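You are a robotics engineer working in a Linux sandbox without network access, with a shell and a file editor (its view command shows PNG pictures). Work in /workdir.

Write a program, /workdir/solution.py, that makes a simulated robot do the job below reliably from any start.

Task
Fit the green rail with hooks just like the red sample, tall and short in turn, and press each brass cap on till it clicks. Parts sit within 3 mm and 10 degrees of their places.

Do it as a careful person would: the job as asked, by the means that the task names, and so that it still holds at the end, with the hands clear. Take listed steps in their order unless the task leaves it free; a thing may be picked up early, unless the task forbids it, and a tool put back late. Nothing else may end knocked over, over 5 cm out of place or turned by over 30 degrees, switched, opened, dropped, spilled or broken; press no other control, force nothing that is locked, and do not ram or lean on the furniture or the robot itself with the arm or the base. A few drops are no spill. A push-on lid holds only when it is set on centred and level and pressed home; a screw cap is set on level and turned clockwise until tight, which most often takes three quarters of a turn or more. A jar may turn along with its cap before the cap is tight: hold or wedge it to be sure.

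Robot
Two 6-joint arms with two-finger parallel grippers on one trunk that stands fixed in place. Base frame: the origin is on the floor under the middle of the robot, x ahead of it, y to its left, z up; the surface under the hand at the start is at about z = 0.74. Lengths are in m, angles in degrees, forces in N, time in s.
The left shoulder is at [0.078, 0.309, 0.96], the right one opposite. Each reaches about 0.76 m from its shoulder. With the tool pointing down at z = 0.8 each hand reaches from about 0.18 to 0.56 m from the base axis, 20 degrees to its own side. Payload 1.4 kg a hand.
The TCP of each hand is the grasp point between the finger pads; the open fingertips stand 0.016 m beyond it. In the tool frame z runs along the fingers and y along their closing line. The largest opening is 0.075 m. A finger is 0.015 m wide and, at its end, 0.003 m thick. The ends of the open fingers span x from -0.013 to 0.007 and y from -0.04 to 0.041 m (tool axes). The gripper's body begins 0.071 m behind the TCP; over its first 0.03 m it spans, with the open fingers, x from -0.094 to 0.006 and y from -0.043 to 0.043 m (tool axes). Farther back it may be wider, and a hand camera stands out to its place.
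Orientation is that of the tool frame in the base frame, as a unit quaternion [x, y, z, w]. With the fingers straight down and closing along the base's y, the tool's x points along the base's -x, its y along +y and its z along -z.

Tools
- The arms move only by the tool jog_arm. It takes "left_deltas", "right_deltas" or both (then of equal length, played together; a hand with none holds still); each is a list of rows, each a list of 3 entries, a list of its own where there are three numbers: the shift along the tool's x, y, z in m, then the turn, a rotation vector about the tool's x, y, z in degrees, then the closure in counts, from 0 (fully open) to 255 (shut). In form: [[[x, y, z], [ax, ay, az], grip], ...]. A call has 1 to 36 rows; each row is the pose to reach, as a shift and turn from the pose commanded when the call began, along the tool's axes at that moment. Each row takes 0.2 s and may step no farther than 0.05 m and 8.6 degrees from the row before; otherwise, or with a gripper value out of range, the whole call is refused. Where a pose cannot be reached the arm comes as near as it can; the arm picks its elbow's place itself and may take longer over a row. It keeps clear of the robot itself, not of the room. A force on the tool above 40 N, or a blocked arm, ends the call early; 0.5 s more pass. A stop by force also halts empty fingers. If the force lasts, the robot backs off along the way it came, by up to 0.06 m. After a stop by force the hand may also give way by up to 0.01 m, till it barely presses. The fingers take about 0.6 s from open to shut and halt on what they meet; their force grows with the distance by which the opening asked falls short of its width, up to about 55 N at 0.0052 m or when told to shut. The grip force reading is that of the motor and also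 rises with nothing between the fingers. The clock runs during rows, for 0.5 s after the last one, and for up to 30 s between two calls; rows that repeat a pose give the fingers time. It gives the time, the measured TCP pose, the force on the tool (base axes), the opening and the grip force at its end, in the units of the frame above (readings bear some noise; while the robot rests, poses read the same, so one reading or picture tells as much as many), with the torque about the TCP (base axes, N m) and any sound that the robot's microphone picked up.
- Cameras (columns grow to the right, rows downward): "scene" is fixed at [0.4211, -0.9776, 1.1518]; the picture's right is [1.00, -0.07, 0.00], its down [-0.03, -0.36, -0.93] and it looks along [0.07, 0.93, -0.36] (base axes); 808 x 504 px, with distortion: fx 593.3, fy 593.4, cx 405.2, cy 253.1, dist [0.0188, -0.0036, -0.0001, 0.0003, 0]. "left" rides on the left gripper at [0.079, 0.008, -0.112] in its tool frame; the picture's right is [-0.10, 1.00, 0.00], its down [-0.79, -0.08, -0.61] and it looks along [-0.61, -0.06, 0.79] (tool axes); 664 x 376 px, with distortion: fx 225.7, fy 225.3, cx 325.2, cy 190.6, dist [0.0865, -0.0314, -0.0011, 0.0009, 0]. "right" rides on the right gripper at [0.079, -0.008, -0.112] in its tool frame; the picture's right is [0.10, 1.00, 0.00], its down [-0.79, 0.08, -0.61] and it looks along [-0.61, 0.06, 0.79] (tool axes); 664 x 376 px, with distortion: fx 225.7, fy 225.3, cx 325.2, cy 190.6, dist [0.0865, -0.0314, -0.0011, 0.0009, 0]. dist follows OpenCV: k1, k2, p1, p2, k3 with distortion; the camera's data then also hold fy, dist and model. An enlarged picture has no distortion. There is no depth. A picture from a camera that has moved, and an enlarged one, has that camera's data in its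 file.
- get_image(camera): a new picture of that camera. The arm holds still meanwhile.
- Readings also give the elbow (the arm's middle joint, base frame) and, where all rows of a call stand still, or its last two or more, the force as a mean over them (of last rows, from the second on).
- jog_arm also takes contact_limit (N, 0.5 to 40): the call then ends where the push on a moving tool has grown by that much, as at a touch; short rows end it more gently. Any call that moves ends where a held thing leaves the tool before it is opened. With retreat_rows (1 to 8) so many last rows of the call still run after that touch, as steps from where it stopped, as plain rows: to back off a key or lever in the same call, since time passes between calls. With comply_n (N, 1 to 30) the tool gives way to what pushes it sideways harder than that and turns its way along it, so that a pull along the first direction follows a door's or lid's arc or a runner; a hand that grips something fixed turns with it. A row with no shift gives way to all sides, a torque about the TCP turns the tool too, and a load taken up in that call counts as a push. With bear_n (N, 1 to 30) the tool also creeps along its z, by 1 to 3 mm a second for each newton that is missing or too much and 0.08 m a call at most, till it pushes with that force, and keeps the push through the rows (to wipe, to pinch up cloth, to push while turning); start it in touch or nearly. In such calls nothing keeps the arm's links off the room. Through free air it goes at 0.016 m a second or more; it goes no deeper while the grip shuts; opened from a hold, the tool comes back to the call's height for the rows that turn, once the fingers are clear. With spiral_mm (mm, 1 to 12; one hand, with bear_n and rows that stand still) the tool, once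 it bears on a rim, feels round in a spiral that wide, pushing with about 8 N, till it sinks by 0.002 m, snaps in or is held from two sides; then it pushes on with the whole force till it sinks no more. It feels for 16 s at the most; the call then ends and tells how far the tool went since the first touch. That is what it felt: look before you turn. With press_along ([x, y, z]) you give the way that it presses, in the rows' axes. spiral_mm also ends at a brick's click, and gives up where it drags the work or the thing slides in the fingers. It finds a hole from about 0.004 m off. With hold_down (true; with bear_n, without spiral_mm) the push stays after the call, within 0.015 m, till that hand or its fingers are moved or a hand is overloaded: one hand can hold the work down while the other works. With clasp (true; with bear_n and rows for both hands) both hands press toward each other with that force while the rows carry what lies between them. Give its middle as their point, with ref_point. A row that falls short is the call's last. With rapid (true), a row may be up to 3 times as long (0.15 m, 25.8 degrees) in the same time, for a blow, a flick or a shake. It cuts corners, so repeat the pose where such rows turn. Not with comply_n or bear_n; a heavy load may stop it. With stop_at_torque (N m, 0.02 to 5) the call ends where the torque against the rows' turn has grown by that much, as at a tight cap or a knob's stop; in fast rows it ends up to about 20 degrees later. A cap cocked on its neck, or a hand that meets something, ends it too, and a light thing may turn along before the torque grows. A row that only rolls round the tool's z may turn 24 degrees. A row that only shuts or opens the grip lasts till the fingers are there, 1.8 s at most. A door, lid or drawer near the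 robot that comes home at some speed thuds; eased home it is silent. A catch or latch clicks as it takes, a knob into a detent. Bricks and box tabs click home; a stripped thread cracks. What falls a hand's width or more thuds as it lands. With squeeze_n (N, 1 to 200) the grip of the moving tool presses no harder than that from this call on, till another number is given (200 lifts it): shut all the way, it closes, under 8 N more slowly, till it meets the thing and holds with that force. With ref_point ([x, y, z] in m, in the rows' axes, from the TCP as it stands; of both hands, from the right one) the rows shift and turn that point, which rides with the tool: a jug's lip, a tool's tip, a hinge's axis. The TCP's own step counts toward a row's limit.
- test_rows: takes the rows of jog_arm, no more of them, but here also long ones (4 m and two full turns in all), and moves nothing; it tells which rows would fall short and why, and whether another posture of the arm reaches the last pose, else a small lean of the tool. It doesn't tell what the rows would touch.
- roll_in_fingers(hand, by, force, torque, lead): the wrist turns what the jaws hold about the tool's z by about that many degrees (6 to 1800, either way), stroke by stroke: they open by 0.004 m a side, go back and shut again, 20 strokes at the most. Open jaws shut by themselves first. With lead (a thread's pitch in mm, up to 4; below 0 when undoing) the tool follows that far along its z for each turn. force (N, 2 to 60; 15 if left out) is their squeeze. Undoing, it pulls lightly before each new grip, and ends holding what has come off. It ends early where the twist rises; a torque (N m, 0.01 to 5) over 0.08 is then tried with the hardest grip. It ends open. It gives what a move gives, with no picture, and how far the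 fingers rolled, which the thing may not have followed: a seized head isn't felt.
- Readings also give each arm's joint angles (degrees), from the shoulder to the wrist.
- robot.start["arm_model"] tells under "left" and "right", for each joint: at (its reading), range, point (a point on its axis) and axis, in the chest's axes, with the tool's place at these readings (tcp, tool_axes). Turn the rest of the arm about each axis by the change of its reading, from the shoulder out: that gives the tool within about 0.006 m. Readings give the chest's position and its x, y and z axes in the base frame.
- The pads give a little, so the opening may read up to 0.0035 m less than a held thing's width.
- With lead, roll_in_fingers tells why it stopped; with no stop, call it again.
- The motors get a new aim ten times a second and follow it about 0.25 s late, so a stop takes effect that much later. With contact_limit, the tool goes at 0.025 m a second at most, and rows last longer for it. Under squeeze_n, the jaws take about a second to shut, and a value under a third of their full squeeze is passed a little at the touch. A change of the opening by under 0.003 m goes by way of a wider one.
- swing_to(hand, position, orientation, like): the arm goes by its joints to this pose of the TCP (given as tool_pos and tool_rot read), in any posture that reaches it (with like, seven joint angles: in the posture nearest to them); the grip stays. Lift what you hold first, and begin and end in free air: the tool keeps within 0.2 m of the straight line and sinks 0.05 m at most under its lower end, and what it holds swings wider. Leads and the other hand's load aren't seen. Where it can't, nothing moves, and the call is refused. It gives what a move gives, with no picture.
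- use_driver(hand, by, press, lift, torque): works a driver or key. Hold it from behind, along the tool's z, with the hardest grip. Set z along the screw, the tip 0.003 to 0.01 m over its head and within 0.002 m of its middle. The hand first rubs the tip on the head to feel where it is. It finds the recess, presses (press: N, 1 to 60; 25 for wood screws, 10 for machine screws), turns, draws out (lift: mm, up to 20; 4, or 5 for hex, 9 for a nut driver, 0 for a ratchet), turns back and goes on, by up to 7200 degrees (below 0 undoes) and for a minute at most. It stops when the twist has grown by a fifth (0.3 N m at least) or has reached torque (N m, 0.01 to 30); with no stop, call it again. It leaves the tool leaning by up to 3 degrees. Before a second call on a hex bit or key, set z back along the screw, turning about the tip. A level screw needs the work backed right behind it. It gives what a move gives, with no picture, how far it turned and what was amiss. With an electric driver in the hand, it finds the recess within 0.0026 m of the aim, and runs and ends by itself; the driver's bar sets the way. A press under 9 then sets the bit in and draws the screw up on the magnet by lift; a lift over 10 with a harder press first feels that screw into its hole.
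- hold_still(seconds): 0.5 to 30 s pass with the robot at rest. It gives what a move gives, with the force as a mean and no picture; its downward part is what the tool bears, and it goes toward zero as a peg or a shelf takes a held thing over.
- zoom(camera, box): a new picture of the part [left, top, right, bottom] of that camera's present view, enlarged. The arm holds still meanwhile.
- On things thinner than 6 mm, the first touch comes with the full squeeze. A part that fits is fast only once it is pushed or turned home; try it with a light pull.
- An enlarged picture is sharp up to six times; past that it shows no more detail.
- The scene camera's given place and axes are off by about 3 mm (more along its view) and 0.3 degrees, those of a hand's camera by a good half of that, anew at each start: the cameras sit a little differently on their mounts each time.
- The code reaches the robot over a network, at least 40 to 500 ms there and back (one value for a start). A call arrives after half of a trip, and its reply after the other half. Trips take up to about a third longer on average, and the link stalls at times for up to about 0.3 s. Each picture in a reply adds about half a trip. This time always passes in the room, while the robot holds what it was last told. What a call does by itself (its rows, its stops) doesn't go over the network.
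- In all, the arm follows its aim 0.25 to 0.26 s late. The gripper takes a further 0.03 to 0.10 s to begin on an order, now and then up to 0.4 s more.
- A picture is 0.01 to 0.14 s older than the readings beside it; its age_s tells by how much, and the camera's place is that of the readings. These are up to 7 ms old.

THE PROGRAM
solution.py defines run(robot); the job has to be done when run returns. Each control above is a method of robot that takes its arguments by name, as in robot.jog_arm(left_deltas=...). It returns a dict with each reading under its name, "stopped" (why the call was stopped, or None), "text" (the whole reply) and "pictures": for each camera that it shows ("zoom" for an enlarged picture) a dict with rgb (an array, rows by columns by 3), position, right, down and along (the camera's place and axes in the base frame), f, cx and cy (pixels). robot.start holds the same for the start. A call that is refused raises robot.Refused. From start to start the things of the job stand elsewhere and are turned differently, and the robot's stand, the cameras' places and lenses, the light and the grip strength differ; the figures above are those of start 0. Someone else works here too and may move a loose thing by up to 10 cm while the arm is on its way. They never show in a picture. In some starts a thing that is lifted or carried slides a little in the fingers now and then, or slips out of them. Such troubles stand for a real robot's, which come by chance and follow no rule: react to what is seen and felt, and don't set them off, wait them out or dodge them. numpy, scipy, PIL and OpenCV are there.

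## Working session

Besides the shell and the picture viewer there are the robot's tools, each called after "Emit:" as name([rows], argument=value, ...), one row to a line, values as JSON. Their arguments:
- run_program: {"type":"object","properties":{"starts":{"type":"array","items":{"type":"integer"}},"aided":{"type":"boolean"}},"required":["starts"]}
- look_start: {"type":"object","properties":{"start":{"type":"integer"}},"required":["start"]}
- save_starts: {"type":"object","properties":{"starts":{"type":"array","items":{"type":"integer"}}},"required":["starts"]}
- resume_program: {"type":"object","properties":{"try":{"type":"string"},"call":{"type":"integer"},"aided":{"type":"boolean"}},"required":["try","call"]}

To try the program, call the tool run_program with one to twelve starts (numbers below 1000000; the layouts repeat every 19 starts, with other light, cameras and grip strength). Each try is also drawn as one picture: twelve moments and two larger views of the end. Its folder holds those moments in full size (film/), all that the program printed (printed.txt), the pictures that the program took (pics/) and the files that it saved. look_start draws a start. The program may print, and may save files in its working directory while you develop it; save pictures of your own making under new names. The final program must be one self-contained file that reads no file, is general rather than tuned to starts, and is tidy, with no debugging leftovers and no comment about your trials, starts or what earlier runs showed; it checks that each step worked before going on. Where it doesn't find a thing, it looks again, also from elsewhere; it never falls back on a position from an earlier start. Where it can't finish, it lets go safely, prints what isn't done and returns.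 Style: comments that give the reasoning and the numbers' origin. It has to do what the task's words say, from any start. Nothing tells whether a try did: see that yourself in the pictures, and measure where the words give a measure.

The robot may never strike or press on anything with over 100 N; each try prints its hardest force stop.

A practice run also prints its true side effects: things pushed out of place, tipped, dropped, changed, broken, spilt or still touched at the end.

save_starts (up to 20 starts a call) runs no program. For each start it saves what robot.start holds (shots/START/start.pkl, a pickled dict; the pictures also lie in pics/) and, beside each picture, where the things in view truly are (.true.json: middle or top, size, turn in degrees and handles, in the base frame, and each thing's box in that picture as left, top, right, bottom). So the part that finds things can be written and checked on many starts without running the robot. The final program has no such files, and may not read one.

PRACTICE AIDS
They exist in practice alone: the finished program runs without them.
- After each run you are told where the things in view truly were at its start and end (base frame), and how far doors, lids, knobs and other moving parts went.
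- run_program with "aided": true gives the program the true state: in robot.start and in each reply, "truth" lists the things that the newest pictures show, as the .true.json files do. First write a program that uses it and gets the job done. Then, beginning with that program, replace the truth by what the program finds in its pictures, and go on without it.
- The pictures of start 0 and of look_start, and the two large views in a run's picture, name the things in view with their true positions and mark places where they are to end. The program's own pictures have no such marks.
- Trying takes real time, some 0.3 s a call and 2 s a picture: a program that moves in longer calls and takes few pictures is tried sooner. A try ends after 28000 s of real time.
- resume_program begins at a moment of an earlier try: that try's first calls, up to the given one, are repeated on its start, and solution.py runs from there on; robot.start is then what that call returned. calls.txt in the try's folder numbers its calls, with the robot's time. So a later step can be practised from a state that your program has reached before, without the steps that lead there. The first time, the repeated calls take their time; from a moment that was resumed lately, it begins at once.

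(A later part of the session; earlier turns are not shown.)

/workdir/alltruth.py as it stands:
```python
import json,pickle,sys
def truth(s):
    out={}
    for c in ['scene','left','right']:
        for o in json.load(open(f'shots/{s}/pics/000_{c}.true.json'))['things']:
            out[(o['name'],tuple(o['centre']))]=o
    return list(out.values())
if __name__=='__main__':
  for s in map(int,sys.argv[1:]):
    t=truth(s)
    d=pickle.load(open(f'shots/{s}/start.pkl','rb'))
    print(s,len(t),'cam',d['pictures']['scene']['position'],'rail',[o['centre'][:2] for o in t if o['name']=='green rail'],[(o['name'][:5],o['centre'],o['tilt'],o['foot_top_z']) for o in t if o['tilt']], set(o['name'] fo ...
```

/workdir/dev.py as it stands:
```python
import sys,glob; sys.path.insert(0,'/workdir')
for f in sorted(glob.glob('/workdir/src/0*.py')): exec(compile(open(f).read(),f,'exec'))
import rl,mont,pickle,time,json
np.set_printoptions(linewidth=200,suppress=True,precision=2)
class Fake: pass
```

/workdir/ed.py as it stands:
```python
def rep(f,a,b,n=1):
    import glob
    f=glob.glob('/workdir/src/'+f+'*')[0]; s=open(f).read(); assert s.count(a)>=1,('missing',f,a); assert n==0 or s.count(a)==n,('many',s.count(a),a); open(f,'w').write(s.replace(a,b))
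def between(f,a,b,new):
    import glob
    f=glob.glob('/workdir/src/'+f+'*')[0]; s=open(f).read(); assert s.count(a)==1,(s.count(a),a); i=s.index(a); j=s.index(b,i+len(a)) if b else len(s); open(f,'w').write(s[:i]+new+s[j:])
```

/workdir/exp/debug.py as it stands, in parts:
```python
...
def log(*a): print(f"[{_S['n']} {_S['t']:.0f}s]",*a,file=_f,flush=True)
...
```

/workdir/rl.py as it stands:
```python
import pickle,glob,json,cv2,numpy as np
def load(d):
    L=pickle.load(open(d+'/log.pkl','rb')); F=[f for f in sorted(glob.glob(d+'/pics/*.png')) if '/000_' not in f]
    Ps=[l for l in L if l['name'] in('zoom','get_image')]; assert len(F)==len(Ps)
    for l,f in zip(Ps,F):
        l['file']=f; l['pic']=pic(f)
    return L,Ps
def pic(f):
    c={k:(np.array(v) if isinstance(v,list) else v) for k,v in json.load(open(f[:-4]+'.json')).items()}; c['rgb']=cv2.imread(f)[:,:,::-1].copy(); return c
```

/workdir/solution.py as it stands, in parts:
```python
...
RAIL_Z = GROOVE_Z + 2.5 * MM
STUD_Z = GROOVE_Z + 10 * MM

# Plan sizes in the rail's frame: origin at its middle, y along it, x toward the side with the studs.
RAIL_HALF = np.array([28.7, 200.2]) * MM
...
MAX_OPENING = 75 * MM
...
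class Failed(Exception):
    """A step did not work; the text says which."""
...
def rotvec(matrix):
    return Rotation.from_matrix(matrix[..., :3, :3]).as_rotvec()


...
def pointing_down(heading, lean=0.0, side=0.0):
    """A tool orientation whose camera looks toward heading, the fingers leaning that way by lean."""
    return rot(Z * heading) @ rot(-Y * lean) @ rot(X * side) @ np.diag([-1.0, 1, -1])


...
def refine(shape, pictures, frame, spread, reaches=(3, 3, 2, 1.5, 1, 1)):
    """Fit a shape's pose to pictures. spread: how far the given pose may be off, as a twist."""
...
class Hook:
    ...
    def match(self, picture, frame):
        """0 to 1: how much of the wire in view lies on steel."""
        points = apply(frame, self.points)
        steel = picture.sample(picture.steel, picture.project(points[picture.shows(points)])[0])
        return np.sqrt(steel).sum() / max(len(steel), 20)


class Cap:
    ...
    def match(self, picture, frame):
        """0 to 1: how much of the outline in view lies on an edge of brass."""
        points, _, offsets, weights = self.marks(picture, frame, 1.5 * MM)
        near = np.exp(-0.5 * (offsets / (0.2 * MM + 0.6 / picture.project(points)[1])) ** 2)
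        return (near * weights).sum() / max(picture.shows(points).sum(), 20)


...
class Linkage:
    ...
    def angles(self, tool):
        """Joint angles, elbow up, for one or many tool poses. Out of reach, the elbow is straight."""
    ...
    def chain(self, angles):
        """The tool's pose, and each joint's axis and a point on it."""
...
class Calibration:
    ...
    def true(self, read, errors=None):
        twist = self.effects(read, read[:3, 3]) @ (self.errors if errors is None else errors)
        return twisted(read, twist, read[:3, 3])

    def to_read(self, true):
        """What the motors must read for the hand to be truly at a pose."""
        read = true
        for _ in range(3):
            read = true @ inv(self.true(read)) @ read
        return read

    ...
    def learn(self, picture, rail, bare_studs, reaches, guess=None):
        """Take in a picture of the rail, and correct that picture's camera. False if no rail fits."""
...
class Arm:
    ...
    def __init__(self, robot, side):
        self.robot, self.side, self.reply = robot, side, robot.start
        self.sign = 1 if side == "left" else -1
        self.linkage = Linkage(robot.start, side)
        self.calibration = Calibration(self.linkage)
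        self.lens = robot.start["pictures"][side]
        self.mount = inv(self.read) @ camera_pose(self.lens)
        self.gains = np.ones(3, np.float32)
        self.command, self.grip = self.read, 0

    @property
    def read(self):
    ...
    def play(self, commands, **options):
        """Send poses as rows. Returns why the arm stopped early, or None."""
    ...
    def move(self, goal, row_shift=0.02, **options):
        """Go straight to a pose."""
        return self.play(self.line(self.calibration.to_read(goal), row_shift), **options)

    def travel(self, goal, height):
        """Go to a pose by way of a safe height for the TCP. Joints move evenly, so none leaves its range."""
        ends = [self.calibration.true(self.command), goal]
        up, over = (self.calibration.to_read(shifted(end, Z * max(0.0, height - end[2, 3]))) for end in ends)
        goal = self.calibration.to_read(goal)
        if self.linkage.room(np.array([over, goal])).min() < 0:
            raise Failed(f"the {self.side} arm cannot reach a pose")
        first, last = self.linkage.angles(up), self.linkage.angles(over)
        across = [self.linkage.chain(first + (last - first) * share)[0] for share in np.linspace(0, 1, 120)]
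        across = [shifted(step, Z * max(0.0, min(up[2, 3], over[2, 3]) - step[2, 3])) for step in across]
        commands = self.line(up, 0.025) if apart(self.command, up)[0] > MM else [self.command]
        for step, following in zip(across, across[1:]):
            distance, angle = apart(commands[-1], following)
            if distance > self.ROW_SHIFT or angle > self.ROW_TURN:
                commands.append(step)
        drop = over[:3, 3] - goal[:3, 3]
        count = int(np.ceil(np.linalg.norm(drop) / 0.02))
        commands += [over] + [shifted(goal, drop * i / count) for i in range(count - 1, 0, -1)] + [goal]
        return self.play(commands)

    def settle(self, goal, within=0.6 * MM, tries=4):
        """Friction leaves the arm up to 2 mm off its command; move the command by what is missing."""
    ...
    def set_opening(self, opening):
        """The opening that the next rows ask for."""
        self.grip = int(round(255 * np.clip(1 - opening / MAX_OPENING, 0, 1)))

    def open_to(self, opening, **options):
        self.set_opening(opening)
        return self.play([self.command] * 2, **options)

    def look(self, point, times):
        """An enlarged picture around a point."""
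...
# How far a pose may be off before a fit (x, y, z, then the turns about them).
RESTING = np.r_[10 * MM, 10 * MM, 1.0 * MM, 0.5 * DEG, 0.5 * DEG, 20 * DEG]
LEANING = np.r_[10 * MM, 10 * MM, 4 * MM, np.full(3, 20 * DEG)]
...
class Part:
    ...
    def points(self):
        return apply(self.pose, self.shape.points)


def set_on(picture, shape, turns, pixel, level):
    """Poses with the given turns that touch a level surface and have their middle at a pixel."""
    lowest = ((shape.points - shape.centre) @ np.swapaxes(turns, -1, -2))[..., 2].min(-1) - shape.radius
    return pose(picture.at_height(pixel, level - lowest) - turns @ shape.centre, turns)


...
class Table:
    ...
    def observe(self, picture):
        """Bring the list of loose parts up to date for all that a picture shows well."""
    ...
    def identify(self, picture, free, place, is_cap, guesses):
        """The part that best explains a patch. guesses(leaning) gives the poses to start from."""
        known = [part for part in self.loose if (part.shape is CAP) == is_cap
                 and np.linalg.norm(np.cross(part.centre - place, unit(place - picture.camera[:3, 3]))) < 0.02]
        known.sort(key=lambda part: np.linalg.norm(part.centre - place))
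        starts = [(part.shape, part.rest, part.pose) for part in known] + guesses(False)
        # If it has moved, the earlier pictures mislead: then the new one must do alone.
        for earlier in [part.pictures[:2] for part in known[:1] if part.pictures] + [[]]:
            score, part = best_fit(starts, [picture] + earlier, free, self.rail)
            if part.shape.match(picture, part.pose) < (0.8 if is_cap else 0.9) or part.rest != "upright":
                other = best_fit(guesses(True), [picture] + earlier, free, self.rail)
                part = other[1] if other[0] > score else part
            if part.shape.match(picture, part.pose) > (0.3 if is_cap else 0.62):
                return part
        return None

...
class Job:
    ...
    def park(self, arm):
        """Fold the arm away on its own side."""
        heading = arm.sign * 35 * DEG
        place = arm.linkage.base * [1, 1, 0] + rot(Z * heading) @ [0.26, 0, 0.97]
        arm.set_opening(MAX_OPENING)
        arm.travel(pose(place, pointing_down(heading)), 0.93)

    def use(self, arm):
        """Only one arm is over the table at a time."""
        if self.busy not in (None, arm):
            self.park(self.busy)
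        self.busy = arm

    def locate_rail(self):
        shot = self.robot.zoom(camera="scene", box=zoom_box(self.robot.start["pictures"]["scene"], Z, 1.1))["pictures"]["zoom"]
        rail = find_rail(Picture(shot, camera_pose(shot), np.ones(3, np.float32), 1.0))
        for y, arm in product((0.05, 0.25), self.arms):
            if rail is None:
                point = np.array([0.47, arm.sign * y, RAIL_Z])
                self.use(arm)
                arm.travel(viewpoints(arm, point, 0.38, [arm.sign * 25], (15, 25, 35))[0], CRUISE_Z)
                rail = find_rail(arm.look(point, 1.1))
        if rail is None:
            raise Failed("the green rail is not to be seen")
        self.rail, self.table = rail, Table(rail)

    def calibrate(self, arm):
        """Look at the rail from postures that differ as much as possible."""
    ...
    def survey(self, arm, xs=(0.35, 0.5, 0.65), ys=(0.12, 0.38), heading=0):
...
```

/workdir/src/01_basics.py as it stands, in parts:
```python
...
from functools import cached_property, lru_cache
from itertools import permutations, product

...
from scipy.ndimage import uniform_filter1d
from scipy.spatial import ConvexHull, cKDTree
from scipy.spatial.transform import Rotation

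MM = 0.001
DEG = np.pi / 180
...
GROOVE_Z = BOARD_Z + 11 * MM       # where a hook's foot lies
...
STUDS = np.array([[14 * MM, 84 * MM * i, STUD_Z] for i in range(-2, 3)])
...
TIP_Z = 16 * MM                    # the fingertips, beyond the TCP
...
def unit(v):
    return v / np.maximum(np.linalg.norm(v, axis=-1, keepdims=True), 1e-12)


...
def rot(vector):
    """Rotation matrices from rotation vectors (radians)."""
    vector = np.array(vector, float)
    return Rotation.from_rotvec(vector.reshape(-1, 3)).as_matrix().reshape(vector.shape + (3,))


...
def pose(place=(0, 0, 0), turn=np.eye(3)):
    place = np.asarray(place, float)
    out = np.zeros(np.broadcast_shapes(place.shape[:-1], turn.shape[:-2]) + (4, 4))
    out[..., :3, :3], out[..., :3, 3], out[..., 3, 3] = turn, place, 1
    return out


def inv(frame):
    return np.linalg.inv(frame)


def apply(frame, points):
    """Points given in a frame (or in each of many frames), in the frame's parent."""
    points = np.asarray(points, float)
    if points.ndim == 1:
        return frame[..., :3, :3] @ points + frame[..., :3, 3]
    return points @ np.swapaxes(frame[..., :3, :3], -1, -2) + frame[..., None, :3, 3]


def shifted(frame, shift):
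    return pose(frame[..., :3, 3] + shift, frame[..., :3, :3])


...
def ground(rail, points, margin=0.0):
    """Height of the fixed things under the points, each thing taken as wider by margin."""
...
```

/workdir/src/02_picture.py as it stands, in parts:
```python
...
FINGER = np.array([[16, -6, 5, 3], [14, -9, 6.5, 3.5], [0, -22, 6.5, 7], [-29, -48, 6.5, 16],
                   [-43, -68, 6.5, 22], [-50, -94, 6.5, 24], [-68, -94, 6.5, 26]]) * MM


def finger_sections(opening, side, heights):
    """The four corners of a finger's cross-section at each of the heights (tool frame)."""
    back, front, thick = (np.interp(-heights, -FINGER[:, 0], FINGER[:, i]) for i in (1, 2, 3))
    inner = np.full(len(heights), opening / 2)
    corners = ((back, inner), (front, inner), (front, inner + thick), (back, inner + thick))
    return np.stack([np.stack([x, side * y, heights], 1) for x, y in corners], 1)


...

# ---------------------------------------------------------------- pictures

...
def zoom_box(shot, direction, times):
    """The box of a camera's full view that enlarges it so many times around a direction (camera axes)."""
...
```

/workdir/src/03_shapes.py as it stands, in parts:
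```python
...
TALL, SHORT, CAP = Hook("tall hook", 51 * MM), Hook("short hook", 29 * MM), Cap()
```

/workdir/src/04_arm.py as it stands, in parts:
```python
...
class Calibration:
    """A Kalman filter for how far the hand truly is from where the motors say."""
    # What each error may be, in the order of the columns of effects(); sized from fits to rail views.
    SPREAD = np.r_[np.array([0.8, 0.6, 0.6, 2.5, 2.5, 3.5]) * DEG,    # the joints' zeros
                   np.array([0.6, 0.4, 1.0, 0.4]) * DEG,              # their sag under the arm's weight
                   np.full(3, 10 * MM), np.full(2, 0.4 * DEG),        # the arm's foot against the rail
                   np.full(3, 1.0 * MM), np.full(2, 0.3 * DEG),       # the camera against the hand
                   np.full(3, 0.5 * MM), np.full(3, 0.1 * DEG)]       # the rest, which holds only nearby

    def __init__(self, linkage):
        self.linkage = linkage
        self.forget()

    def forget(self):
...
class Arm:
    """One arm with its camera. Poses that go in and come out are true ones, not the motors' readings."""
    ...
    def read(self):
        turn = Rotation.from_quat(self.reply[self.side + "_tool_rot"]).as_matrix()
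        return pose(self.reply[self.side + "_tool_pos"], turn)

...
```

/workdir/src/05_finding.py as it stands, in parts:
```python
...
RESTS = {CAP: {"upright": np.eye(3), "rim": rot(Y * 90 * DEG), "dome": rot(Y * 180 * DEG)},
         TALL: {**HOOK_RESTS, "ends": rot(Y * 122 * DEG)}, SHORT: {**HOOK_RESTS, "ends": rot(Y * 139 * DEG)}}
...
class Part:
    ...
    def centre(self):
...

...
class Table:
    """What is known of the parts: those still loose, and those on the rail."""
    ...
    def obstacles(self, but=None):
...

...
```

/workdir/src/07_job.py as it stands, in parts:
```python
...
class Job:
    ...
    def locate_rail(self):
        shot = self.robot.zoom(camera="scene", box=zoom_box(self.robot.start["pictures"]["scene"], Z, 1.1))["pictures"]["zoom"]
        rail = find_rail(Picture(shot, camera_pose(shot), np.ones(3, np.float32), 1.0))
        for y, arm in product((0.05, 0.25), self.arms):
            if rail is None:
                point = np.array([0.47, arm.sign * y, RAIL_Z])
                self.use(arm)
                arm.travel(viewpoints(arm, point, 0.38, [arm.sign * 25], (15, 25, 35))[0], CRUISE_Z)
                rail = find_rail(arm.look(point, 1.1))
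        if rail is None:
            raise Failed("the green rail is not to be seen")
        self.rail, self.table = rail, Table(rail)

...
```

```bash
cd /workdir && cat > /tmp/e.py <<'E'
import sys; sys.path.insert(0,'/workdir')
from ed import *
between('02','def finger_sections','# ---------------------------------------------------------------- pictures','''# The rest of the hand as boxes: pose in the tool frame, and half sizes.
HAND_BOXES = [(pose(np.array(middle) * MM, rot(-Y * tilt * DEG)), np.array(half) * MM) for middle, half, tilt in (
    ((-44, 0, -83), (50, 43, 12), 0),        # slide
    ((-52, 0, -148), (38, 32, 53), 0),       # motors
    ((29, 0, -121), (43, 13, 6), 0),         # the camera's stalk
    ((83, 0, -117), (11, 20, 11), 38))]      # camera
CORNERS = np.array(list(product((-1, 1), repeat=3)))


def finger_outline(heights):
    """Back edge, front edge and thickness of a finger at heights along the tool's z."""
    return [np.interp(-heights, -FINGER[:, 0], column) for column in FINGER.T[1:]]


def finger_sections(opening, side, heights):
    """The four corners of a finger's cross-section at each of the heights (tool frame)."""
    back, front, thick = finger_outline(heights)
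    inner = np.full(len(heights), opening / 2)
    corners = ((back, inner), (front, inner), (front, inner + thick), (back, inner + thick))
    return np.stack([np.stack([x, side * y, heights], 1) for x, y in corners], 1)


def within_fingers(points):
    """How deep points (tool frame) lie inside the fingers' outline, as seen along the closing line."""
    back, front, _ = finger_outline(points[..., 2])
    # The back edge runs at 42 degrees, whose cosine is 0.75.
    return np.minimum.reduce([0.75 * (points[..., 0] - back), front - points[..., 0], TIP_Z - points[..., 2],
                              points[..., 2] - FINGER[-1, 0]])


def hand_distance(points, opening):
    """Distance of points (tool frame) from the hand; 0 inside it."""
    beside = abs(points[..., 1]) - opening / 2
    beside = np.maximum(-beside, beside - finger_outline(points[..., 2])[2])
    distance = np.hypot(np.maximum(-within_fingers(points), 0), np.maximum(beside, 0))
    for frame, half in HAND_BOXES:
        outside = np.maximum(abs((points - frame[:3, 3]) @ frame[:3, :3]) - half, 0)
        distance = np.minimum(distance, np.linalg.norm(outside, axis=-1))
    return distance


def hand_corners(opening, heights=FINGER[:, 0]):
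    """The points of the hand that can meet the ground first."""
    fingers = [finger_sections(opening, side, heights).reshape(-1, 3) for side in (-1, 1)]
    return np.vstack(fingers + [apply(frame, CORNERS * half) for frame, half in HAND_BOXES])


''')
rep('02','''[-68, -94, 6.5, 26]]) * MM


# The rest''','''[-68, -94, 6.5, 26]]) * MM
# The rest''')
rep('01','from scipy.spatial import ConvexHull, cKDTree\n','from scipy.optimize import linear_sum_assignment\n')
rep('01','import permutations, product','import product')
rep('04','np.array([0.8, 0.6, 0.6, 2.5, 2.5, 3.5])','np.array([2.0, 0.6, 0.6, 2.5, 2.5, 3.5])')
rep('04','np.full(3, 10 * MM), np.full(2, 0.4','np.full(3, 12 * MM), np.full(2, 0.4')
rep('07','''        shot = self.robot.zoom(camera="scene", box=zoom_box(self.robot.start["pictures"]["scene"], Z, 1.1))["pictures"]["zoom"]
''','''        """Roughly: the calibration then counts every place from this pose of the rail."""
        shot = self.robot.start["pictures"]["scene"]
''')
E
python3 /tmp/e.py
cat > src/06_planning.py <<'E'
# ---------------------------------------------------------------- planning

CRUISE_Z = 0.875                             # TCP height at which an empty hand clears a tall hook on the rail
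CLEAR_Z = GROOVE_Z + TALL.height + 18 * MM   # all that travels stays above this
MOVE_COST = 6.0                              # one more pick-up, on the scale of the other costs (1: a drawback)


def shortfall(value, least, enough):
    """A cost: 0 where value is enough, rising to 1 at the least that will do, endless below that."""
    return np.where(value < least, np.inf, np.clip((enough - value) / (enough - least), 0, 1) ** 2)


def jaws_at(points, closing):
    """Hand poses with the fingertips at each point, coming from every side round a closing line."""
    across = unit(np.cross(closing, Z))
    turns = rot(np.outer(np.arange(0, 360, 6) * DEG, closing)) @ np.c_[across, closing, np.cross(across, closing)]
    return pose(np.array(points)[:, None] - TIP_Z * turns[:, :, 2], turns).reshape(-1, 4, 4)


def hook_grasps(shape):
    """Hand poses in the hook's frame, with the width that each grips and its cost."""
    def gripped(tools):
        points = apply(inv(tools), shape.points)
        depth = within_fingers(points)
        touched = np.where(depth > -shape.radius, points[..., 1], np.nan)
        low, high = np.fmin.reduce(touched, 1), np.fmax.reduce(touched, 1)
        # Wire that stays on the pads, which end 30 mm from the tips, if the hand is 1.5 mm off.
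        length = ((depth > 1.5 * MM) & (points[..., 2] > TIP_Z - 30 * MM) & (points[..., 0] > -12 * MM)).sum(1) * 1.6 * MM
        return tools @ pose(np.outer(np.nan_to_num(low + high) / 2, Y)), high - low + 2 * shape.radius, length

    upright = [Z * z for z in np.arange(7 * MM, shape.height - 13 * MM, 4 * MM)]
    corner, top = (X + Z) * 4 * MM, X * 3 * MM + Z * (shape.height - 9 * MM)
    across = np.concatenate([jaws_at(upright + [corner, top, -corner, X * 14 * MM - Z * 3 * MM], side * Y)
                             for side in (-1, 1)])
    tools, widths, lengths = gripped(across)
    costs = shortfall(lengths, 8 * MM, 36 * MM)
    # Pinched front to back, the hook turns till its bent top is as thin as can be between the pads.
    for side in (-1, 1):
        options = [gripped(jaws_at([point + Y * y * MM for point in upright for y in (-4, 0, 4)],
                                   rot(Y * slant * DEG) @ X * side)) for slant in range(0, 31, 3)]
        thinnest = np.nan_to_num([option[1] for option in options]).argmin(0)
        tool, width, length = (np.array(column)[thinnest, np.arange(len(thinnest))] for column in zip(*options))
        tools, widths = np.r_[tools, tool], np.r_[widths, width]
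        costs = np.r_[costs, 1.5 + shortfall(length, 9 * MM, 30 * MM)]
    return tools, widths, costs


def cap_grasps():
    """As hook_grasps, across the cap's cylinder: on the dome the pads would slide off."""
    line = np.outer(np.linspace(0, CAP.band, 31), Z)
    tools = np.concatenate([jaws_at([line.mean(0)], Y) @ pose(Z * depth * MM) for depth in (-2, -1, 0, 1, 2, 4, 6)])
    length = (within_fingers(apply(inv(tools), line)) > 0).mean(1) * CAP.band
    return tools, np.full(len(tools), CAP.width), 2 * shortfall(length, 1.8 * MM, 6 * MM)


@lru_cache(None)
def grasps(shape):
    tools, widths, costs = cap_grasps() if shape is CAP else hook_grasps(shape)
    usable = np.isfinite(costs)
    return tools[usable], widths[usable], costs[usable]


def lowest(shape, frame):
    return apply(frame, shape.points)[..., 2].min(-1) - shape.radius


def clearance_cost(table, tools, opening, parts):
    """How tight it is for an open hand that comes straight down to each of the poses."""
    corners = apply(tools, hand_corners(opening, np.r_[16, 14, 10, 5, 0, -8, -16, -29, -43, -50] * MM))
    costs = shortfall((corners[..., 2] - ground(table.rail, corners, 1.5 * MM)).min(1), 1.0 * MM, 3.5 * MM)
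    gaps = np.full(len(tools), np.inf)
    for part in parts:
        if np.linalg.norm(part.centre - tools[0, :3, 3]) < 0.22:
            points = np.vstack([part.points[::2] - Z * lift * MM for lift in (0, 6, 13, 22, 34)])
            gaps = np.minimum(gaps, hand_distance(apply(inv(tools), points), opening).min(1) - part.shape.radius)
    return costs + 3 * shortfall(gaps, 1.2 * MM, 6 * MM)


class Stop:
    """A pose that a part has or might be given, and what each grasp costs each arm there."""

    def __init__(self, arms, part):
        self.part, self.checked = part, False
        # A cap is the same however it is spun round its axis.
        spins = pose(turn=rot(np.outer(np.arange(0, 360, 10 if part.shape is CAP else 360) * DEG, Z)))
        self.tools = (part.pose @ spins)[:, None] @ grasps(part.shape)[0]
        bottom = lowest(part.shape, part.pose)
        above = (self.tools[..., 2, :3] @ hand_corners(part.shape.width).T).min(-1) + self.tools[..., 2, 3] > bottom
        tools = self.tools[above]
        # The calibration and the camera's view are best with the fingers within 25 degrees of straight down.
        lean = shortfall(np.arcsin(np.clip(-tools[:, 2, 2], -1, 1)), 25 * DEG, 72 * DEG) * 3
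        self.costs = np.full((len(arms),) + above.shape, np.inf)
        for costs, arm in zip(self.costs, arms):
            room = np.minimum(arm.linkage.room(tools), arm.linkage.room(shifted(tools, Z * (CLEAR_Z + 0.01 - bottom))))
            costs[above] = lean + 3 * shortfall(room, 8 * DEG, 28 * DEG)

    def check(self, table, moved, opening):
        """Add the costs of what stands around. That takes longer, so only stops on a route get it."""
        usable = np.isfinite(self.costs).any(0)
        if usable.any():
            self.costs[:, usable] += clearance_cost(table, self.tools[usable], opening, table.obstacles(moved) + [self.part])
        self.checked = True

    def tool(self, arm, grasp):
        return self.tools[self.costs[arm, :, grasp].argmin(), grasp]


def free_spots(table, moved):
    """Level places, well away from other parts, spread over both arms' reach."""
    grid = np.array(list(product(np.arange(0.31, 0.63, 0.01), np.arange(-0.5, 0.501, 0.01), [0.0])))
    grid[:, 2] = ground(table.rail, grid, 45 * MM)
    good = (grid[:, 2] == ground(table.rail, grid, -45 * MM))
    for part in table.obstacles(moved):
        good &= np.linalg.norm((grid - part.centre)[:, :2], axis=1) > 0.075
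    wanted = np.array(list(product((0.35, 0.46, 0.55), (-0.33, -0.18, -0.06, 0, 0.06, 0.18, 0.33))))
    return grid[good][np.unique(np.linalg.norm(grid[good][:, None, :2] - wanted, axis=2).argmin(0))]


def layovers(table, part):
    """Poses in which the part could be set down on its way."""
    poses = []
    for rest in ["upright"] + ([] if part.rest == "upright" else list(RESTS[part.shape])[1:4]):
        round_ = part.shape is CAP and rest != "rim"
        for heading, spot in product(range(0, 360, 360 if round_ else 30), free_spots(table, part)):
            frame = pose(spot, rot(Z * heading * DEG) @ RESTS[part.shape][rest]) @ pose(-part.shape.centre)
            poses.append(Part(part.shape, shifted(frame, Z * (spot[2] - lowest(part.shape, frame))), rest, []))
    return poses


class Move:
    """One pick-up and set-down: hand poses at both ends, and the part as it will then stand."""

    def __init__(self, arms, first, second, choice, opening):
        arm, grasp = divmod(choice, first.costs.shape[2])
        self.arm, self.opening, self.width = arms[arm], opening, grasps(first.part.shape)[1][grasp]
        self.part, self.pick = first.part, first.tool(arm, grasp)
        self.result, self.place = second.part, second.tool(arm, grasp)


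def plan(arms, table, part, goal, slack):
    """The moves of the cheapest route to goal, or to any free spot if that is None; [] if there is none.
    slack: how much wider than the part the fingers open."""
    opening = part.shape.width + slack
    stops = [Stop(arms, part)] + ([Stop(arms, goal)] if goal else [])
    for detour in (False, True):
        stops += [Stop(arms, other) for other in (layovers(table, part) if detour else [])
                  if goal or np.linalg.norm(other.centre - part.centre) > 0.08]
        while len(stops) > 1:
            costs = np.array([stop.costs.min(1).ravel() for stop in stops])
            gripping = np.tile(grasps(part.shape)[2], len(arms)) + MOVE_COST
            ends = np.array([stop.part is goal if goal else stop.part.rest == "upright" for stop in stops])
            ends[0] = False
            # Work back from the end: the cost still to come, with a grasp held and with the part at a stop.
            to_come = np.where(ends, 0.0, np.inf)
            for _ in range(5):
                holding = costs[1:] + to_come[1:, None]
                to_come = np.where(ends, 0.0, (costs + gripping + holding.min(0)).min(1))
            if to_come[0] > (1000 if detour else 2 * MOVE_COST):
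                break
            route, choices = [0], []
            while not ends[route[-1]]:
                choices.append((costs[route[-1]] + gripping + holding.min(0)).argmin())
                route.append(1 + holding[:, choices[-1]].argmin())
            if all(stops[i].checked for i in route):
                return [Move(arms, stops[a], stops[b], choice, opening) for a, b, choice in zip(route, route[1:], choices)]
            for i in route:
                if not stops[i].checked:
                    stops[i].check(table, part, opening)
    return []


def seat(rail, shape, index):
    """A part as it belongs on a stud: the hook's foot in the groove, the cap on the hook's eye."""
    foot = np.r_[STUDS[index, :2], GROOVE_Z]
    return Part(shape, rail @ pose(foot + Z * 2 * TALL.radius if shape is CAP else foot - shape.eye), "upright", [])


E
sed -i '/^CRUISE_Z/d' src/07_job.py
cat > plantest.py <<'E'
exec(open('/workdir/dev.py').read())
from alltruth import truth
SH={'tall wire hook':TALL,'short wire hook':SHORT,'brass dome cap':CAP}
def world(s):
    d=pickle.load(open(f'shots/{s}/start.pkl','rb')); r=Fake(); r.start=d
    arms=[Arm(r,'left'),Arm(r,'right')]; sh=d['pictures']['scene']
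    T={(o['name'],tuple(o['centre'])):o for o in truth(s)+truth(s+19)}.values()
    t=[o['centre'] for o in T if o['name']=='green rail']
    rail=pose([*t[0][:2],0]) if t else pose([0.453,0.05,0])
    tb=Table(rail)
    for o in T:
        if o['name'] in SH:
            shp=SH[o['name']]; rest='upright'
            if o['tilt']>20: rest='dome' if shp is CAP else ('back' if s==12 else 'right side')
            if shp is CAP and o['tilt']<60: rest='upright'
            R=rot(Z*(o['yaw']+90)*DEG)@RESTS[shp][rest]
            mid=(shp.points.max(0)+shp.points.min(0))/2
            f=pose(o['centre'],R)@pose(-mid); f=shifted(f,Z*(ground(rail,apply(f,shp.points)).max()-lowest(shp,f)))
            tb.loose.append(Part(shp,f,rest,[]))
    return arms,tb
def desc(m):
    f=lambda t:f"lean{np.arccos(-t[2,2])/DEG:.0f} room{m.arm.linkage.room(t)/DEG:.0f}"
    return f"[{m.arm.side[0]} w{m.width*1000:.0f} tip{apply(inv(m.part.pose)@m.pick,Z*TIP_Z)[2]*1000:.0f} {f(m.pick)} -> {f(m.place)} {m.result.rest} {(m.result.centre[:2]*100).round()}]"
if __name__=='__main__':
  print([len(grasps(s)[0]) for s in (TALL,SHORT,CAP)])
  for s in map(int,sys.argv[1:]):
    arms,tb=world(s); print('layout',s,tb.rail[:2,3])
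    for shp,idx in ((TALL,(0,2,4)),(SHORT,(1,3)),(CAP,range(5))):
        for i,p in zip(idx,sorted([p for p in tb.loose if p.shape is shp],key=lambda p:p.centre[1])):
            g=seat(tb.rail,shp,i); t=time.time(); ms=plan(arms,tb,p,g,13*MM)
            if len(ms)!=1 or len(sys.argv)==2: print(' ',shp.name[:5],i,p.rest,(p.centre[:2]*100).round(),f'{time.time()-t:.1f}s',*map(desc,ms))
            tb.loose.remove(p); tb.fitted.append(g)
E
python3 plantest.py 0
```

```text
[3663, 1622, 336]
layout 0 [ 0.45 -0.15]
  tall  0 upright [ 51. -36.] 0.3s [r w14 tip11 lean18 room47 -> lean18 room60 upright [ 45. -32.]]
  tall  2 upright [ 35. -16.] 0.4s [r w14 tip7 lean6 room26 -> lean6 room47 upright [ 45. -15.]]
  tall  4 upright [52. 20.] 0.3s [l w14 tip11 lean18 room47 -> lean18 room52 upright [45.  2.]]
  short 1 upright [ 60. -30.] 0.1s [r w6 tip11 lean12 room19 -> lean12 room26 upright [ 45. -23.]]
  short 3 upright [ 62. -12.] 0.1s [r w7 tip11 lean36 room42 -> lean36 room53 upright [45. -7.]]
  cap 0 upright [ 52. -50.] 0.4s [r w22 tip4 lean12 room33 -> lean12 room57 upright [ 47. -32.]]
  cap 1 upright [51. -5.] 0.6s [r w22 tip4 lean18 room39 -> lean18 room66 upright [ 47. -23.]]
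  cap 2 upright [37. -3.] 0.9s [r w22 tip4 lean6 room49 -> lean6 room42 upright [ 47. -15.]]
  cap 3 upright [62. 14.] 0.4s [l w22 tip5 lean30 room30 -> lean30 room38 upright [47. -7.]]
  cap 4 upright [46. 21.] 0.6s [l w22 tip4 lean12 room45 -> lean12 room35 upright [47.  2.]]
```

```bash
cd /workdir && cat > /tmp/e.py <<'E'
import sys; sys.path.insert(0,'/workdir')
from ed import *
rep('06','''    stops = [Stop(arms, part)] + ([Stop(arms, goal)] if goal else [])
''','''    stops = [Stop(arms, part)]
    if goal:
        stops.append(Stop(arms, goal))
        stops[1].costs[..., grasps(part.shape)[1] < part.shape.width - MM] = np.inf     # a pinch is too inexact
''')
E
python3 /tmp/e.py; (python3 plantest.py 0 1 2 3 4 5 6 7 8 9 > /tmp/p1.txt &  python3 plantest.py 10 11 12 13 14 15 16 17 18 > /tmp/p2.txt; wait); cat /tmp/p1.txt /tmp/p2.txt | sed 's/upright/U/g; s/lean/L/g; s/room/R/g' | cut -c1-230
```

```text
[3663, 1622, 336]
layout 0 [ 0.45 -0.15]
  short 1 U [ 60. -30.] 1.1s [r w14 tip7 L24 R34 -> L24 R30 U [ 35. -33.]] [r w14 tip7 L0 R28 -> L0 R41 U [ 45. -23.]]
  short 3 U [ 62. -12.] 0.8s [r w6 tip15 L32 R32 -> L32 R56 U [33. -9.]] [r w14 tip11 L12 R55 -> L12 R48 U [45. -7.]]
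layout 1 [ 0.45 -0.05]
  tall  0 U [ 38. -21.] 2.2s [r w14 tip15 L0 R52 -> L0 R31 U [ 46. -33.]] [r w14 tip7 L6 R34 -> L6 R50 U [ 45. -22.]]
  tall  2 U [64.  7.] 7.4s [l w5 tip35 L41 R38 -> L41 R47 U [35.  0.]] [r w14 tip11 L18 R62 -> L18 R55 U [45. -5.]]
  short 3 U [56. 10.] 0.8s [l w14 tip7 L24 R14 -> L24 R51 U [35. 18.]] [l w14 tip11 L18 R31 -> L18 R54 U [45.  3.]]
layout 2 [ 0.5 -0.1]
layout 3 [ 0.45 -0.1 ]
  tall  4 U [60.  2.] 4.8s [l w6 tip23 L38 R36 -> L38 R31 U [35. 33.]] [l w14 tip11 L18 R39 -> L18 R57 U [45.  7.]]
  short 3 U [61. 12.] 0.7s [l w7 tip11 L36 R44 -> L36 R46 U [ 35. -17.]] [r w14 tip11 L18 R41 -> L18 R51 U [45. -2.]]
  cap 3 dome [37. 12.] 12.4s
layout 4 [ 0.45 -0.05]
  tall  2 U [44. 29.] 1.8s [l w14 tip7 L18 R65 -> L18 R44 U [35.  0.]] [r w14 tip11 L18 R68 -> L18 R55 U [45. -5.]]
  short 1 U [ 43. -37.] 0.6s [r w14 tip7 L18 R63 -> L18 R29 U [ 32. -16.]] [r w14 tip7 L6 R29 -> L6 R46 U [ 45. -13.]]
layout 5 [ 0.45 -0.05]
  tall  2 U [63.  5.] 2.0s [l w14 tip7 L42 R29 -> L42 R43 U [32. -3.]] [r w14 tip11 L18 R56 -> L18 R55 U [45. -5.]]
  tall  4 U [51. 29.] 2.2s [l w14 tip7 L18 R60 -> L18 R32 U [46. 33.]] [l w14 tip7 L6 R26 -> L6 R44 U [45. 12.]]
  short 3 U [64. -3.] 2.0s [r w14 tip7 L48 R25 -> L48 R30 U [32. -3.]] [l w14 tip11 L18 R47 -> L18 R54 U [45.  3.]]
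  cap 4 dome [38. 15.] 15.1s
layout 6 [0.45 0.  ]
  tall  4 U [60. 14.] 2.3s [l w7 tip11 L31 R40 -> L31 R50 U [35.  4.]] [l w14 tip7 L6 R42 -> L6 R48 U [45. 17.]]
  short 1 U [ 58. -15.] 0.7s [r w14 tip7 L30 R46 -> L30 R26 U [ 35. -33.]] [r w14 tip7 L6 R24 -> L6 R41 U [45. -8.]]
layout 7 [0.45 0.05]
  tall  0 U [ 51. -18.] 2.3s [r w14 tip7 L18 R57 -> L18 R32 U [ 46. -33.]] [r w14 tip7 L6 R26 -> L6 R44 U [ 45. -12.]]
  short 1 U [ 50. -26.] 0.7s [r w14 tip7 L18 R48 -> L18 R66 U [32. -1.]] [l w14 tip11 L18 R45 -> L18 R40 U [45. -3.]]
  short 3 U [44. 37.] 0.6s [l w14 tip7 L6 R50 -> L6 R29 U [35. 33.]] [l w14 tip7 L6 R36 -> L6 R46 U [45. 13.]]
layout 8 [ 0.45 -0.05]
  tall  0 U [ 36. -34.] 2.0s [r w14 tip7 L6 R55 -> L6 R29 U [ 35. -33.]] [r w14 tip7 L6 R37 -> L6 R50 U [ 45. -22.]]
  tall  2 U [50. 20.] 2.6s [l w14 tip7 L18 R60 -> L18 R48 U [31.  0.]] [r w14 tip11 L18 R60 -> L18 R55 U [45. -5.]]
  short 1 U [ 54. -38.] 0.6s [r w14 tip7 L18 R42 -> L18 R34 U [ 35. -33.]] [r w14 tip7 L6 R24 -> L6 R46 U [ 45. -13.]]
  short 3 U [64. -6.] 2.1s [r w7 tip11 L48 R30 -> L48 R38 U [ 46. -35.]] [r w14 tip11 L18 R48 -> L18 R40 U [45.  3.]]
layout 9 [ 0.45 -0.05]
  tall  0 U [ 53. -22.] 2.3s [r w14 tip7 L18 R53 -> L18 R33 U [ 35. -33.]] [r w14 tip7 L0 R29 -> L0 R40 U [ 45. -22.]]
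  tall  2 right side [ 35. -12.] 8.0s [l w2 tip11 L54 R38 -> L36 R53 U [35. 33.]] [l w14 tip23 L24 R28 -> L24 R43 U [45. -5.]]
[3663, 1622, 336]
layout 10 [ 0.45 -0.05]
  tall  0 U [ 51. -36.] 2.4s [r w14 tip7 L18 R61 -> L18 R33 U [ 35. -33.]] [r w14 tip7 L0 R29 -> L0 R40 U [ 45. -22.]]
  short 1 U [64. -9.] 1.7s [r w7 tip11 L48 R33 -> L48 R42 U [ 55. -33.]] [r w14 tip11 L18 R52 -> L18 R63 U [ 45. -13.]]
  short 3 U [61. 28.] 0.6s [l w7 tip11 L31 R45 -> L31 R62 U [34.  1.]] [l w14 tip11 L18 R64 -> L18 R54 U [45.  3.]]
layout 11 [0.5 0. ]
  tall  4 U [52. 38.] 2.5s [l w14 tip7 L12 R41 -> L12 R26 U [40.  7.]] [l w14 tip7 L12 R31 -> L12 R50 U [50. 17.]]
  short 1 U [ 64. -32.] 0.6s [r w14 tip7 L36 R36 -> L36 R25 U [ 50. -26.]] [r w14 tip7 L12 R22 -> L12 R43 U [50. -8.]]
  short 3 U [43. 27.] 0.6s [l w14 tip15 L6 R52 -> L6 R29 U [35. 33.]] [l w14 tip11 L18 R29 -> L18 R53 U [50.  8.]]
layout 12 [ 0.45 -0.05]
  tall  0 U [ 37. -18.] 2.0s [r w14 tip7 L6 R59 -> L6 R30 U [ 35. -16.]] [r w14 tip7 L6 R35 -> L6 R50 U [ 45. -22.]]
  tall  2 back [36. 22.] 18.4s [l w14 tip4 L18 R44 -> L18 R66 back [46. 21.]] [l w14 tip42 L36 R41 -> L54 R35 U [35. 18.]] [r w14 tip11 L30 R41 -> L30 R70 U [45. -5.]]
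  tall  4 U [56. 34.] 1.7s [l w14 tip7 L18 R37 -> L18 R32 U [46. 33.]] [l w14 tip7 L6 R26 -> L6 R44 U [45. 12.]]
  short 3 U [53. 30.] 0.6s [l w14 tip7 L18 R52 -> L18 R45 U [35.  0.]] [r w14 tip11 L18 R67 -> L18 R40 U [45.  3.]]
layout 13 [ 0.45 -0.15]
  short 3 U [52. 20.] 0.7s [l w14 tip7 L18 R53 -> L18 R51 U [32. -4.]] [r w14 tip11 L18 R53 -> L18 R57 U [45. -7.]]
  cap 0 dome [ 37. -30.] 13.4s
  cap 3 dome [38. 16.] 11.2s
layout 14 [0.45 0.05]
  tall  0 right side [ 34. -23.] 11.9s [r w2 tip23 L6 R49 -> L6 R29 right side [35. -6.]] [r w5 tip31 L48 R33 -> L43 R37 U [ 35. -33.]] [r w14 tip7 L6 R47 -> L6 R44 U [ 45. -12.]]
  tall  4 U [46. 42.] 2.0s [l w14 tip7 L6 R45 -> L6 R29 U [35. 33.]] [l w14 tip7 L6 R37 -> L6 R50 U [45. 22.]]
  short 1 U [ 61. -18.] 1.1s [r w14 tip7 L42 R36 -> L42 R51 U [34. 19.]] [l w14 tip11 L18 R44 -> L18 R40 U [45. -3.]]
  short 3 U [54. 40.] 0.7s [l w14 tip7 L24 R43 -> L24 R29 U [46. 33.]] [l w14 tip7 L6 R25 -> L6 R46 U [45. 13.]]
layout 15 [ 0.45 -0.05]
  tall  0 U [ 62. -29.] 4.8s [r w6 tip23 L27 R35 -> L27 R41 U [ 33. -36.]] [r w14 tip7 L6 R43 -> L6 R50 U [ 45. -22.]]
  tall  4 U [59. 25.] 3.5s [l w6 tip23 L22 R37 -> L22 R55 U [35. 18.]] [l w14 tip7 L6 R53 -> L6 R44 U [45. 12.]]
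  short 3 U [48. 27.] 0.6s [l w14 tip7 L18 R63 -> L18 R47 U [31.  2.]] [r w14 tip11 L18 R64 -> L18 R40 U [45.  3.]]
  cap 0 dome [ 37. -30.] 14.2s
layout 16 [ 0.45 -0.05]
  tall  0 U [55. -5.] 1.0s [l w14 tip7 L36 R29 -> L36 R45 U [35. -6.]] [r w14 tip7 L6 R56 -> L6 R50 U [ 45. -22.]]
  short 1 U [ 49. -35.] 0.7s [r w14 tip4 L6 R42 -> L6 R28 U [ 46. -33.]] [r w14 tip7 L6 R34 -> L6 R46 U [ 45. -13.]]
  short 3 U [63. 16.] 0.6s [l w14 tip7 L42 R39 -> L42 R44 U [35. -6.]] [r w14 tip11 L18 R56 -> L18 R40 U [45.  3.]]
  cap 0 dome [ 37. -30.] 11.2s
layout 17 [ 0.5  -0.15]
  tall  4 U [50. 23.] 1.0s [l w14 tip7 L12 R50 -> L12 R25 U [35. 33.]] [l w14 tip11 L18 R29 -> L18 R37 U [50.  2.]]
  short 1 U [ 69. -13.] 2.1s [r w7 tip11 L48 R25 -> L48 R35 U [35. -6.]] [r w14 tip11 L18 R56 -> L18 R62 U [ 50. -23.]]
  short 3 U [58.  1.] 0.6s [l w14 tip7 L36 R30 -> L36 R45 U [35. -6.]] [r w14 tip11 L18 R56 -> L18 R49 U [50. -7.]]
layout 18 [ 0.45 -0.05]
  tall  0 right side [ 36. -31.] 6.0s [r w5 tip31 L6 R46 -> L6 R32 right side [ 46. -41.]] [r w3 tip23 L48 R27 -> L42 R38 U [ 46. -41.]] [r w14 tip7 L6 R48 -> L6 R50 U [ 45. -22.]]
  tall  4 right side [35. 28.] 3.0s [l w3 tip23 L48 R30 -> L42 R50 U [35. 33.]] [l w14 tip7 L6 R48 -> L6 R44 U [45. 12.]]
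  short 1 U [ 40. -36.] 0.6s [r w14 tip7 L0 R46 -> L0 R31 U [ 35. -18.]] [r w14 tip7 L6 R38 -> L6 R46 U [ 45. -13.]]
  short 3 U [58. 31.] 0.6s [l w14 tip7 L24 R35 -> L24 R48 U [35. -6.]] [r w14 tip11 L18 R56 -> L18 R40 U [45.  3.]]
```

```bash
cd /workdir && cat > /tmp/e.py <<'E'
import sys; sys.path.insert(0,'/workdir')
from ed import *
rep('06','''CRUISE_Z = 0.875                             # TCP height at which an empty hand clears a tall hook on the rail
CLEAR_Z = GROOVE_Z + TALL.height + 18 * MM   # all that travels stays above this
''','')
rep('01','''STUD_Z = GROOVE_Z + 10 * MM
''','''STUD_Z = GROOVE_Z + 10 * MM
CLEAR_Z = GROOVE_Z + 70 * MM       # all that travels stays above this, 19 mm over a tall hook on the rail
''')
between('04','    def travel(self, goal, height):','        commands = self.line(up','''    def bottom(self, tool):
        """Height of the lowest point of the hand, with what it holds."""
        return apply(tool, np.vstack([hand_corners(self.opening), self.load]))[:, 2].min()

    def raised(self, tool, height=CLEAR_Z):
        return shifted(tool, Z * max(0.0, height - self.bottom(tool)))

    def travel(self, goal, height=CLEAR_Z):
        """Go up to a safe height, across and down to a pose. Joints move evenly, so none leaves its range."""
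        ends = [self.calibration.true(self.command), goal]
        up, over = (self.calibration.to_read(self.raised(end, height)) for end in ends)
        goal = self.calibration.to_read(goal)
        if self.linkage.room(np.array([over, goal])).min() < 0:
            raise Failed(f"the {self.side} arm cannot reach a pose")
        first, last = self.linkage.angles(up), self.linkage.angles(over)
        floor = min(self.bottom(up), self.bottom(over))
        across = [self.raised(self.linkage.chain(angles)[0], floor) for angles in np.linspace(first, last, 120)]
''')
rep('04','''        self.command, self.grip = self.read, 0
''','''        self.command, self.grip = self.read, 0
        self.load = np.zeros((0, 3))             # points of the held part, in the tool frame
''')
rep('07',', CRUISE_Z)',')',0)
rep('07','pointing_down(heading)), 0.93)','pointing_down(heading)), 0.9)')
rep('05','RESTING = np.r_[10 * MM, 10 * MM, 1.0 * MM,','RESTING = np.r_[10 * MM, 10 * MM, 0.3 * MM,')
rep('05','''        starts = [(part.shape, part.rest, part.pose) for part in known] + guesses(False)
''','''        starts = [(part.shape, part.rest, part.grounded(self.rail)) for part in known] + guesses(False)
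''')
rep('05','''        return apply(self.pose, self.shape.points)

''','''        return apply(self.pose, self.shape.points)

    def grounded(self, rail):
        """Its pose, moved up or down to touch the ground, so that errors of height do not add up."""
        gap = (self.points[:, 2] - self.shape.radius - ground(rail, self.points)).min()
        return shifted(self.pose, -Z * gap) if abs(gap) < 4 * MM else self.pose

''')
E
python3 /tmp/e.py
cat > exp/e5.py <<'E'
def st(a,tag,goal=None):
    r=a.reply; s=a.side
    log(tag,'tip',apply(a.tool,Z*TIP_Z)*1000,'miss',None if goal is None else (apply(a.tool,Z*TIP_Z)-apply(goal,Z*TIP_Z))*1000,'cmd-read',(a.command-a.read)[:3,3]*1000,'F',r.get(s+'_mean force',r[s+'_ft_force']),'open',a.opening,r[s+'_finger_force'])
def tr(p,c):
    for o in p.truth or []:
        if np.linalg.norm(np.array(o['centre'])-c)<0.03 and 'rail' not in o['name']: log('    truth',o['name'],o['centre'],o['yaw'],o['tilt'],o['foot_top_z'])
def pick(job,m):
    a,part=m.arm,m.part; job.use(a); a.set_opening(MAX_OPENING)
    a.travel(a.raised(m.pick)); p=a.look(part.centre,3.2); job.table.observe(p); tr(p,part.centre)
    now=min([q for q in job.table.loose if q.shape is part.shape],key=lambda q:np.linalg.norm(q.centre-part.centre))
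    if part.shape is CAP: now.pose=shifted(part.pose,now.centre-part.centre)
    tool=now.pose@inv(part.pose)@m.pick
    a.open_to(m.opening); over=a.raised(tool,now.points[:,2].max()+4*MM)
    a.move(over); a.settle(over,1*MM); st(a,'over',over)
    a.move(tool,0.008); st(a,'down',tool); a.settle(tool); st(a,'settled',tool); a.look(now.centre,3.2)
    a.open_to(0,squeeze_n=200 if part.shape is CAP else 20); a.play([a.command]*2); st(a,'shut',tool)
    held=inv(a.tool)@now.pose; nominal=inv(tool)@now.pose; held[1,3]=nominal[1,3]
    a.load=apply(held,part.shape.points); job.table.loose.remove(now)
    a.move(a.raised(tool),0.015); st(a,'lifted')
    return held
def inhand(a,shape,held):
    c=apply(a.tool@held,shape.centre); p=a.look(c,3.2); tr(p,c)
    f=refine(shape,[p],a.tool@held,np.r_[np.full(3,2*MM),np.full(3,5*DEG)]); p.info['draw']+=[(shape.name,f)]; p.info['held']=(shape.name,held,a.tool)
    log('  inhand pic',p.k,'shift',(apply(f,shape.centre)-c)*1000,'turn',rotvec(f@inv(a.tool@held))/DEG,'match',shape.match(p,f))
    return inv(a.tool)@f
def place(job,m,held,idx):
    a,shape=m.arm,m.part.shape; tool=m.result.pose@inv(held) if shape is not CAP else m.place@inv(m.pick)@m.part.pose@inv(held)
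    a.travel(a.raised(tool)); st(a,'carried')
    if idx is not None:
        t0=a.tool; ok=a.calibration.learn(a.look(apply(job.rail,STUDS[idx]),2.0),job.rail,job.bare,(4,3,2,2)); log('learn',ok,(a.tool-t0)[:3,3]*1000)
    inhand(a,shape,held)
    over=shifted(tool,Z*13*MM); a.move(over); a.settle(over); st(a,'over',over); inhand(a,shape,held)
    if shape is CAP:
        for dz in (6,4,2,0,-2,-4,-7,-10,-14,-18,-23):
            r=a.play([shifted(a.command,Z*((dz*MM+tool[2,3])-a.calibration.true(a.command)[2,3]))]*3); st(a,f'press{dz}',tool)
            if dz in (2,-4): tr(a.look(m.result.centre,3.2),m.result.centre)
            if r or 'click' in a.reply['text']: break
        tr(a.look(m.result.centre,3.2),m.result.centre); a.play([a.read]*2)
    else:
        a.play(a.line(shifted(a.command,-Z*12.5*MM),0.003)); st(a,'down',tool); inhand(a,shape,held)
    a.open_to(m.opening); a.load=np.zeros((0,3)); st(a,'open',tool)
    a.move(a.raised(tool),0.012); a.open_to(MAX_OPENING)
    p=a.look(m.result.centre,3.2); tr(p,m.result.centre)
    f=refine(shape,[p],m.result.pose,RESTING); p.info['draw']+=[(shape.name,f)]; log('  placed pic',p.k,(f-m.result.pose)[:3,3]*1000,rotvec(f@inv(m.result.pose))/DEG,shape.match(p,f))
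    (job.table.loose if idx is None else job.table.fitted).append(m.result)
def run(robot):
    job=Job(robot)
    for a in job.arms: job.park(a)
    job.locate_rail(); log(job.rail[:3,3]*1000,rotvec(job.rail)/DEG)
    a=job.arms[1]; job.calibrate(a); job.survey(a)
    for shape,idx in ((TALL,0),(SHORT,1),(CAP,0),(CAP,1)):
        g=seat(job.rail,shape,idx); part=min([q for q in job.table.loose if q.shape is shape and q.rest=='upright'],key=lambda q:q.centre[1])
        for _ in range(3):
            m=plan(job.arms[1:],job.table,part,g,13*MM)[0]; log('MOVE',shape.name,idx,m.result is g,m.width)
            place(job,m,pick(job,m),idx if m.result is g else None); part=m.result
            if m.result is g: break
        if idx in job.bare: job.bare.remove(idx)
E
cat src/0*.py exp/e5.py exp/debug.py > solution.py
```

```text
(no output)
```

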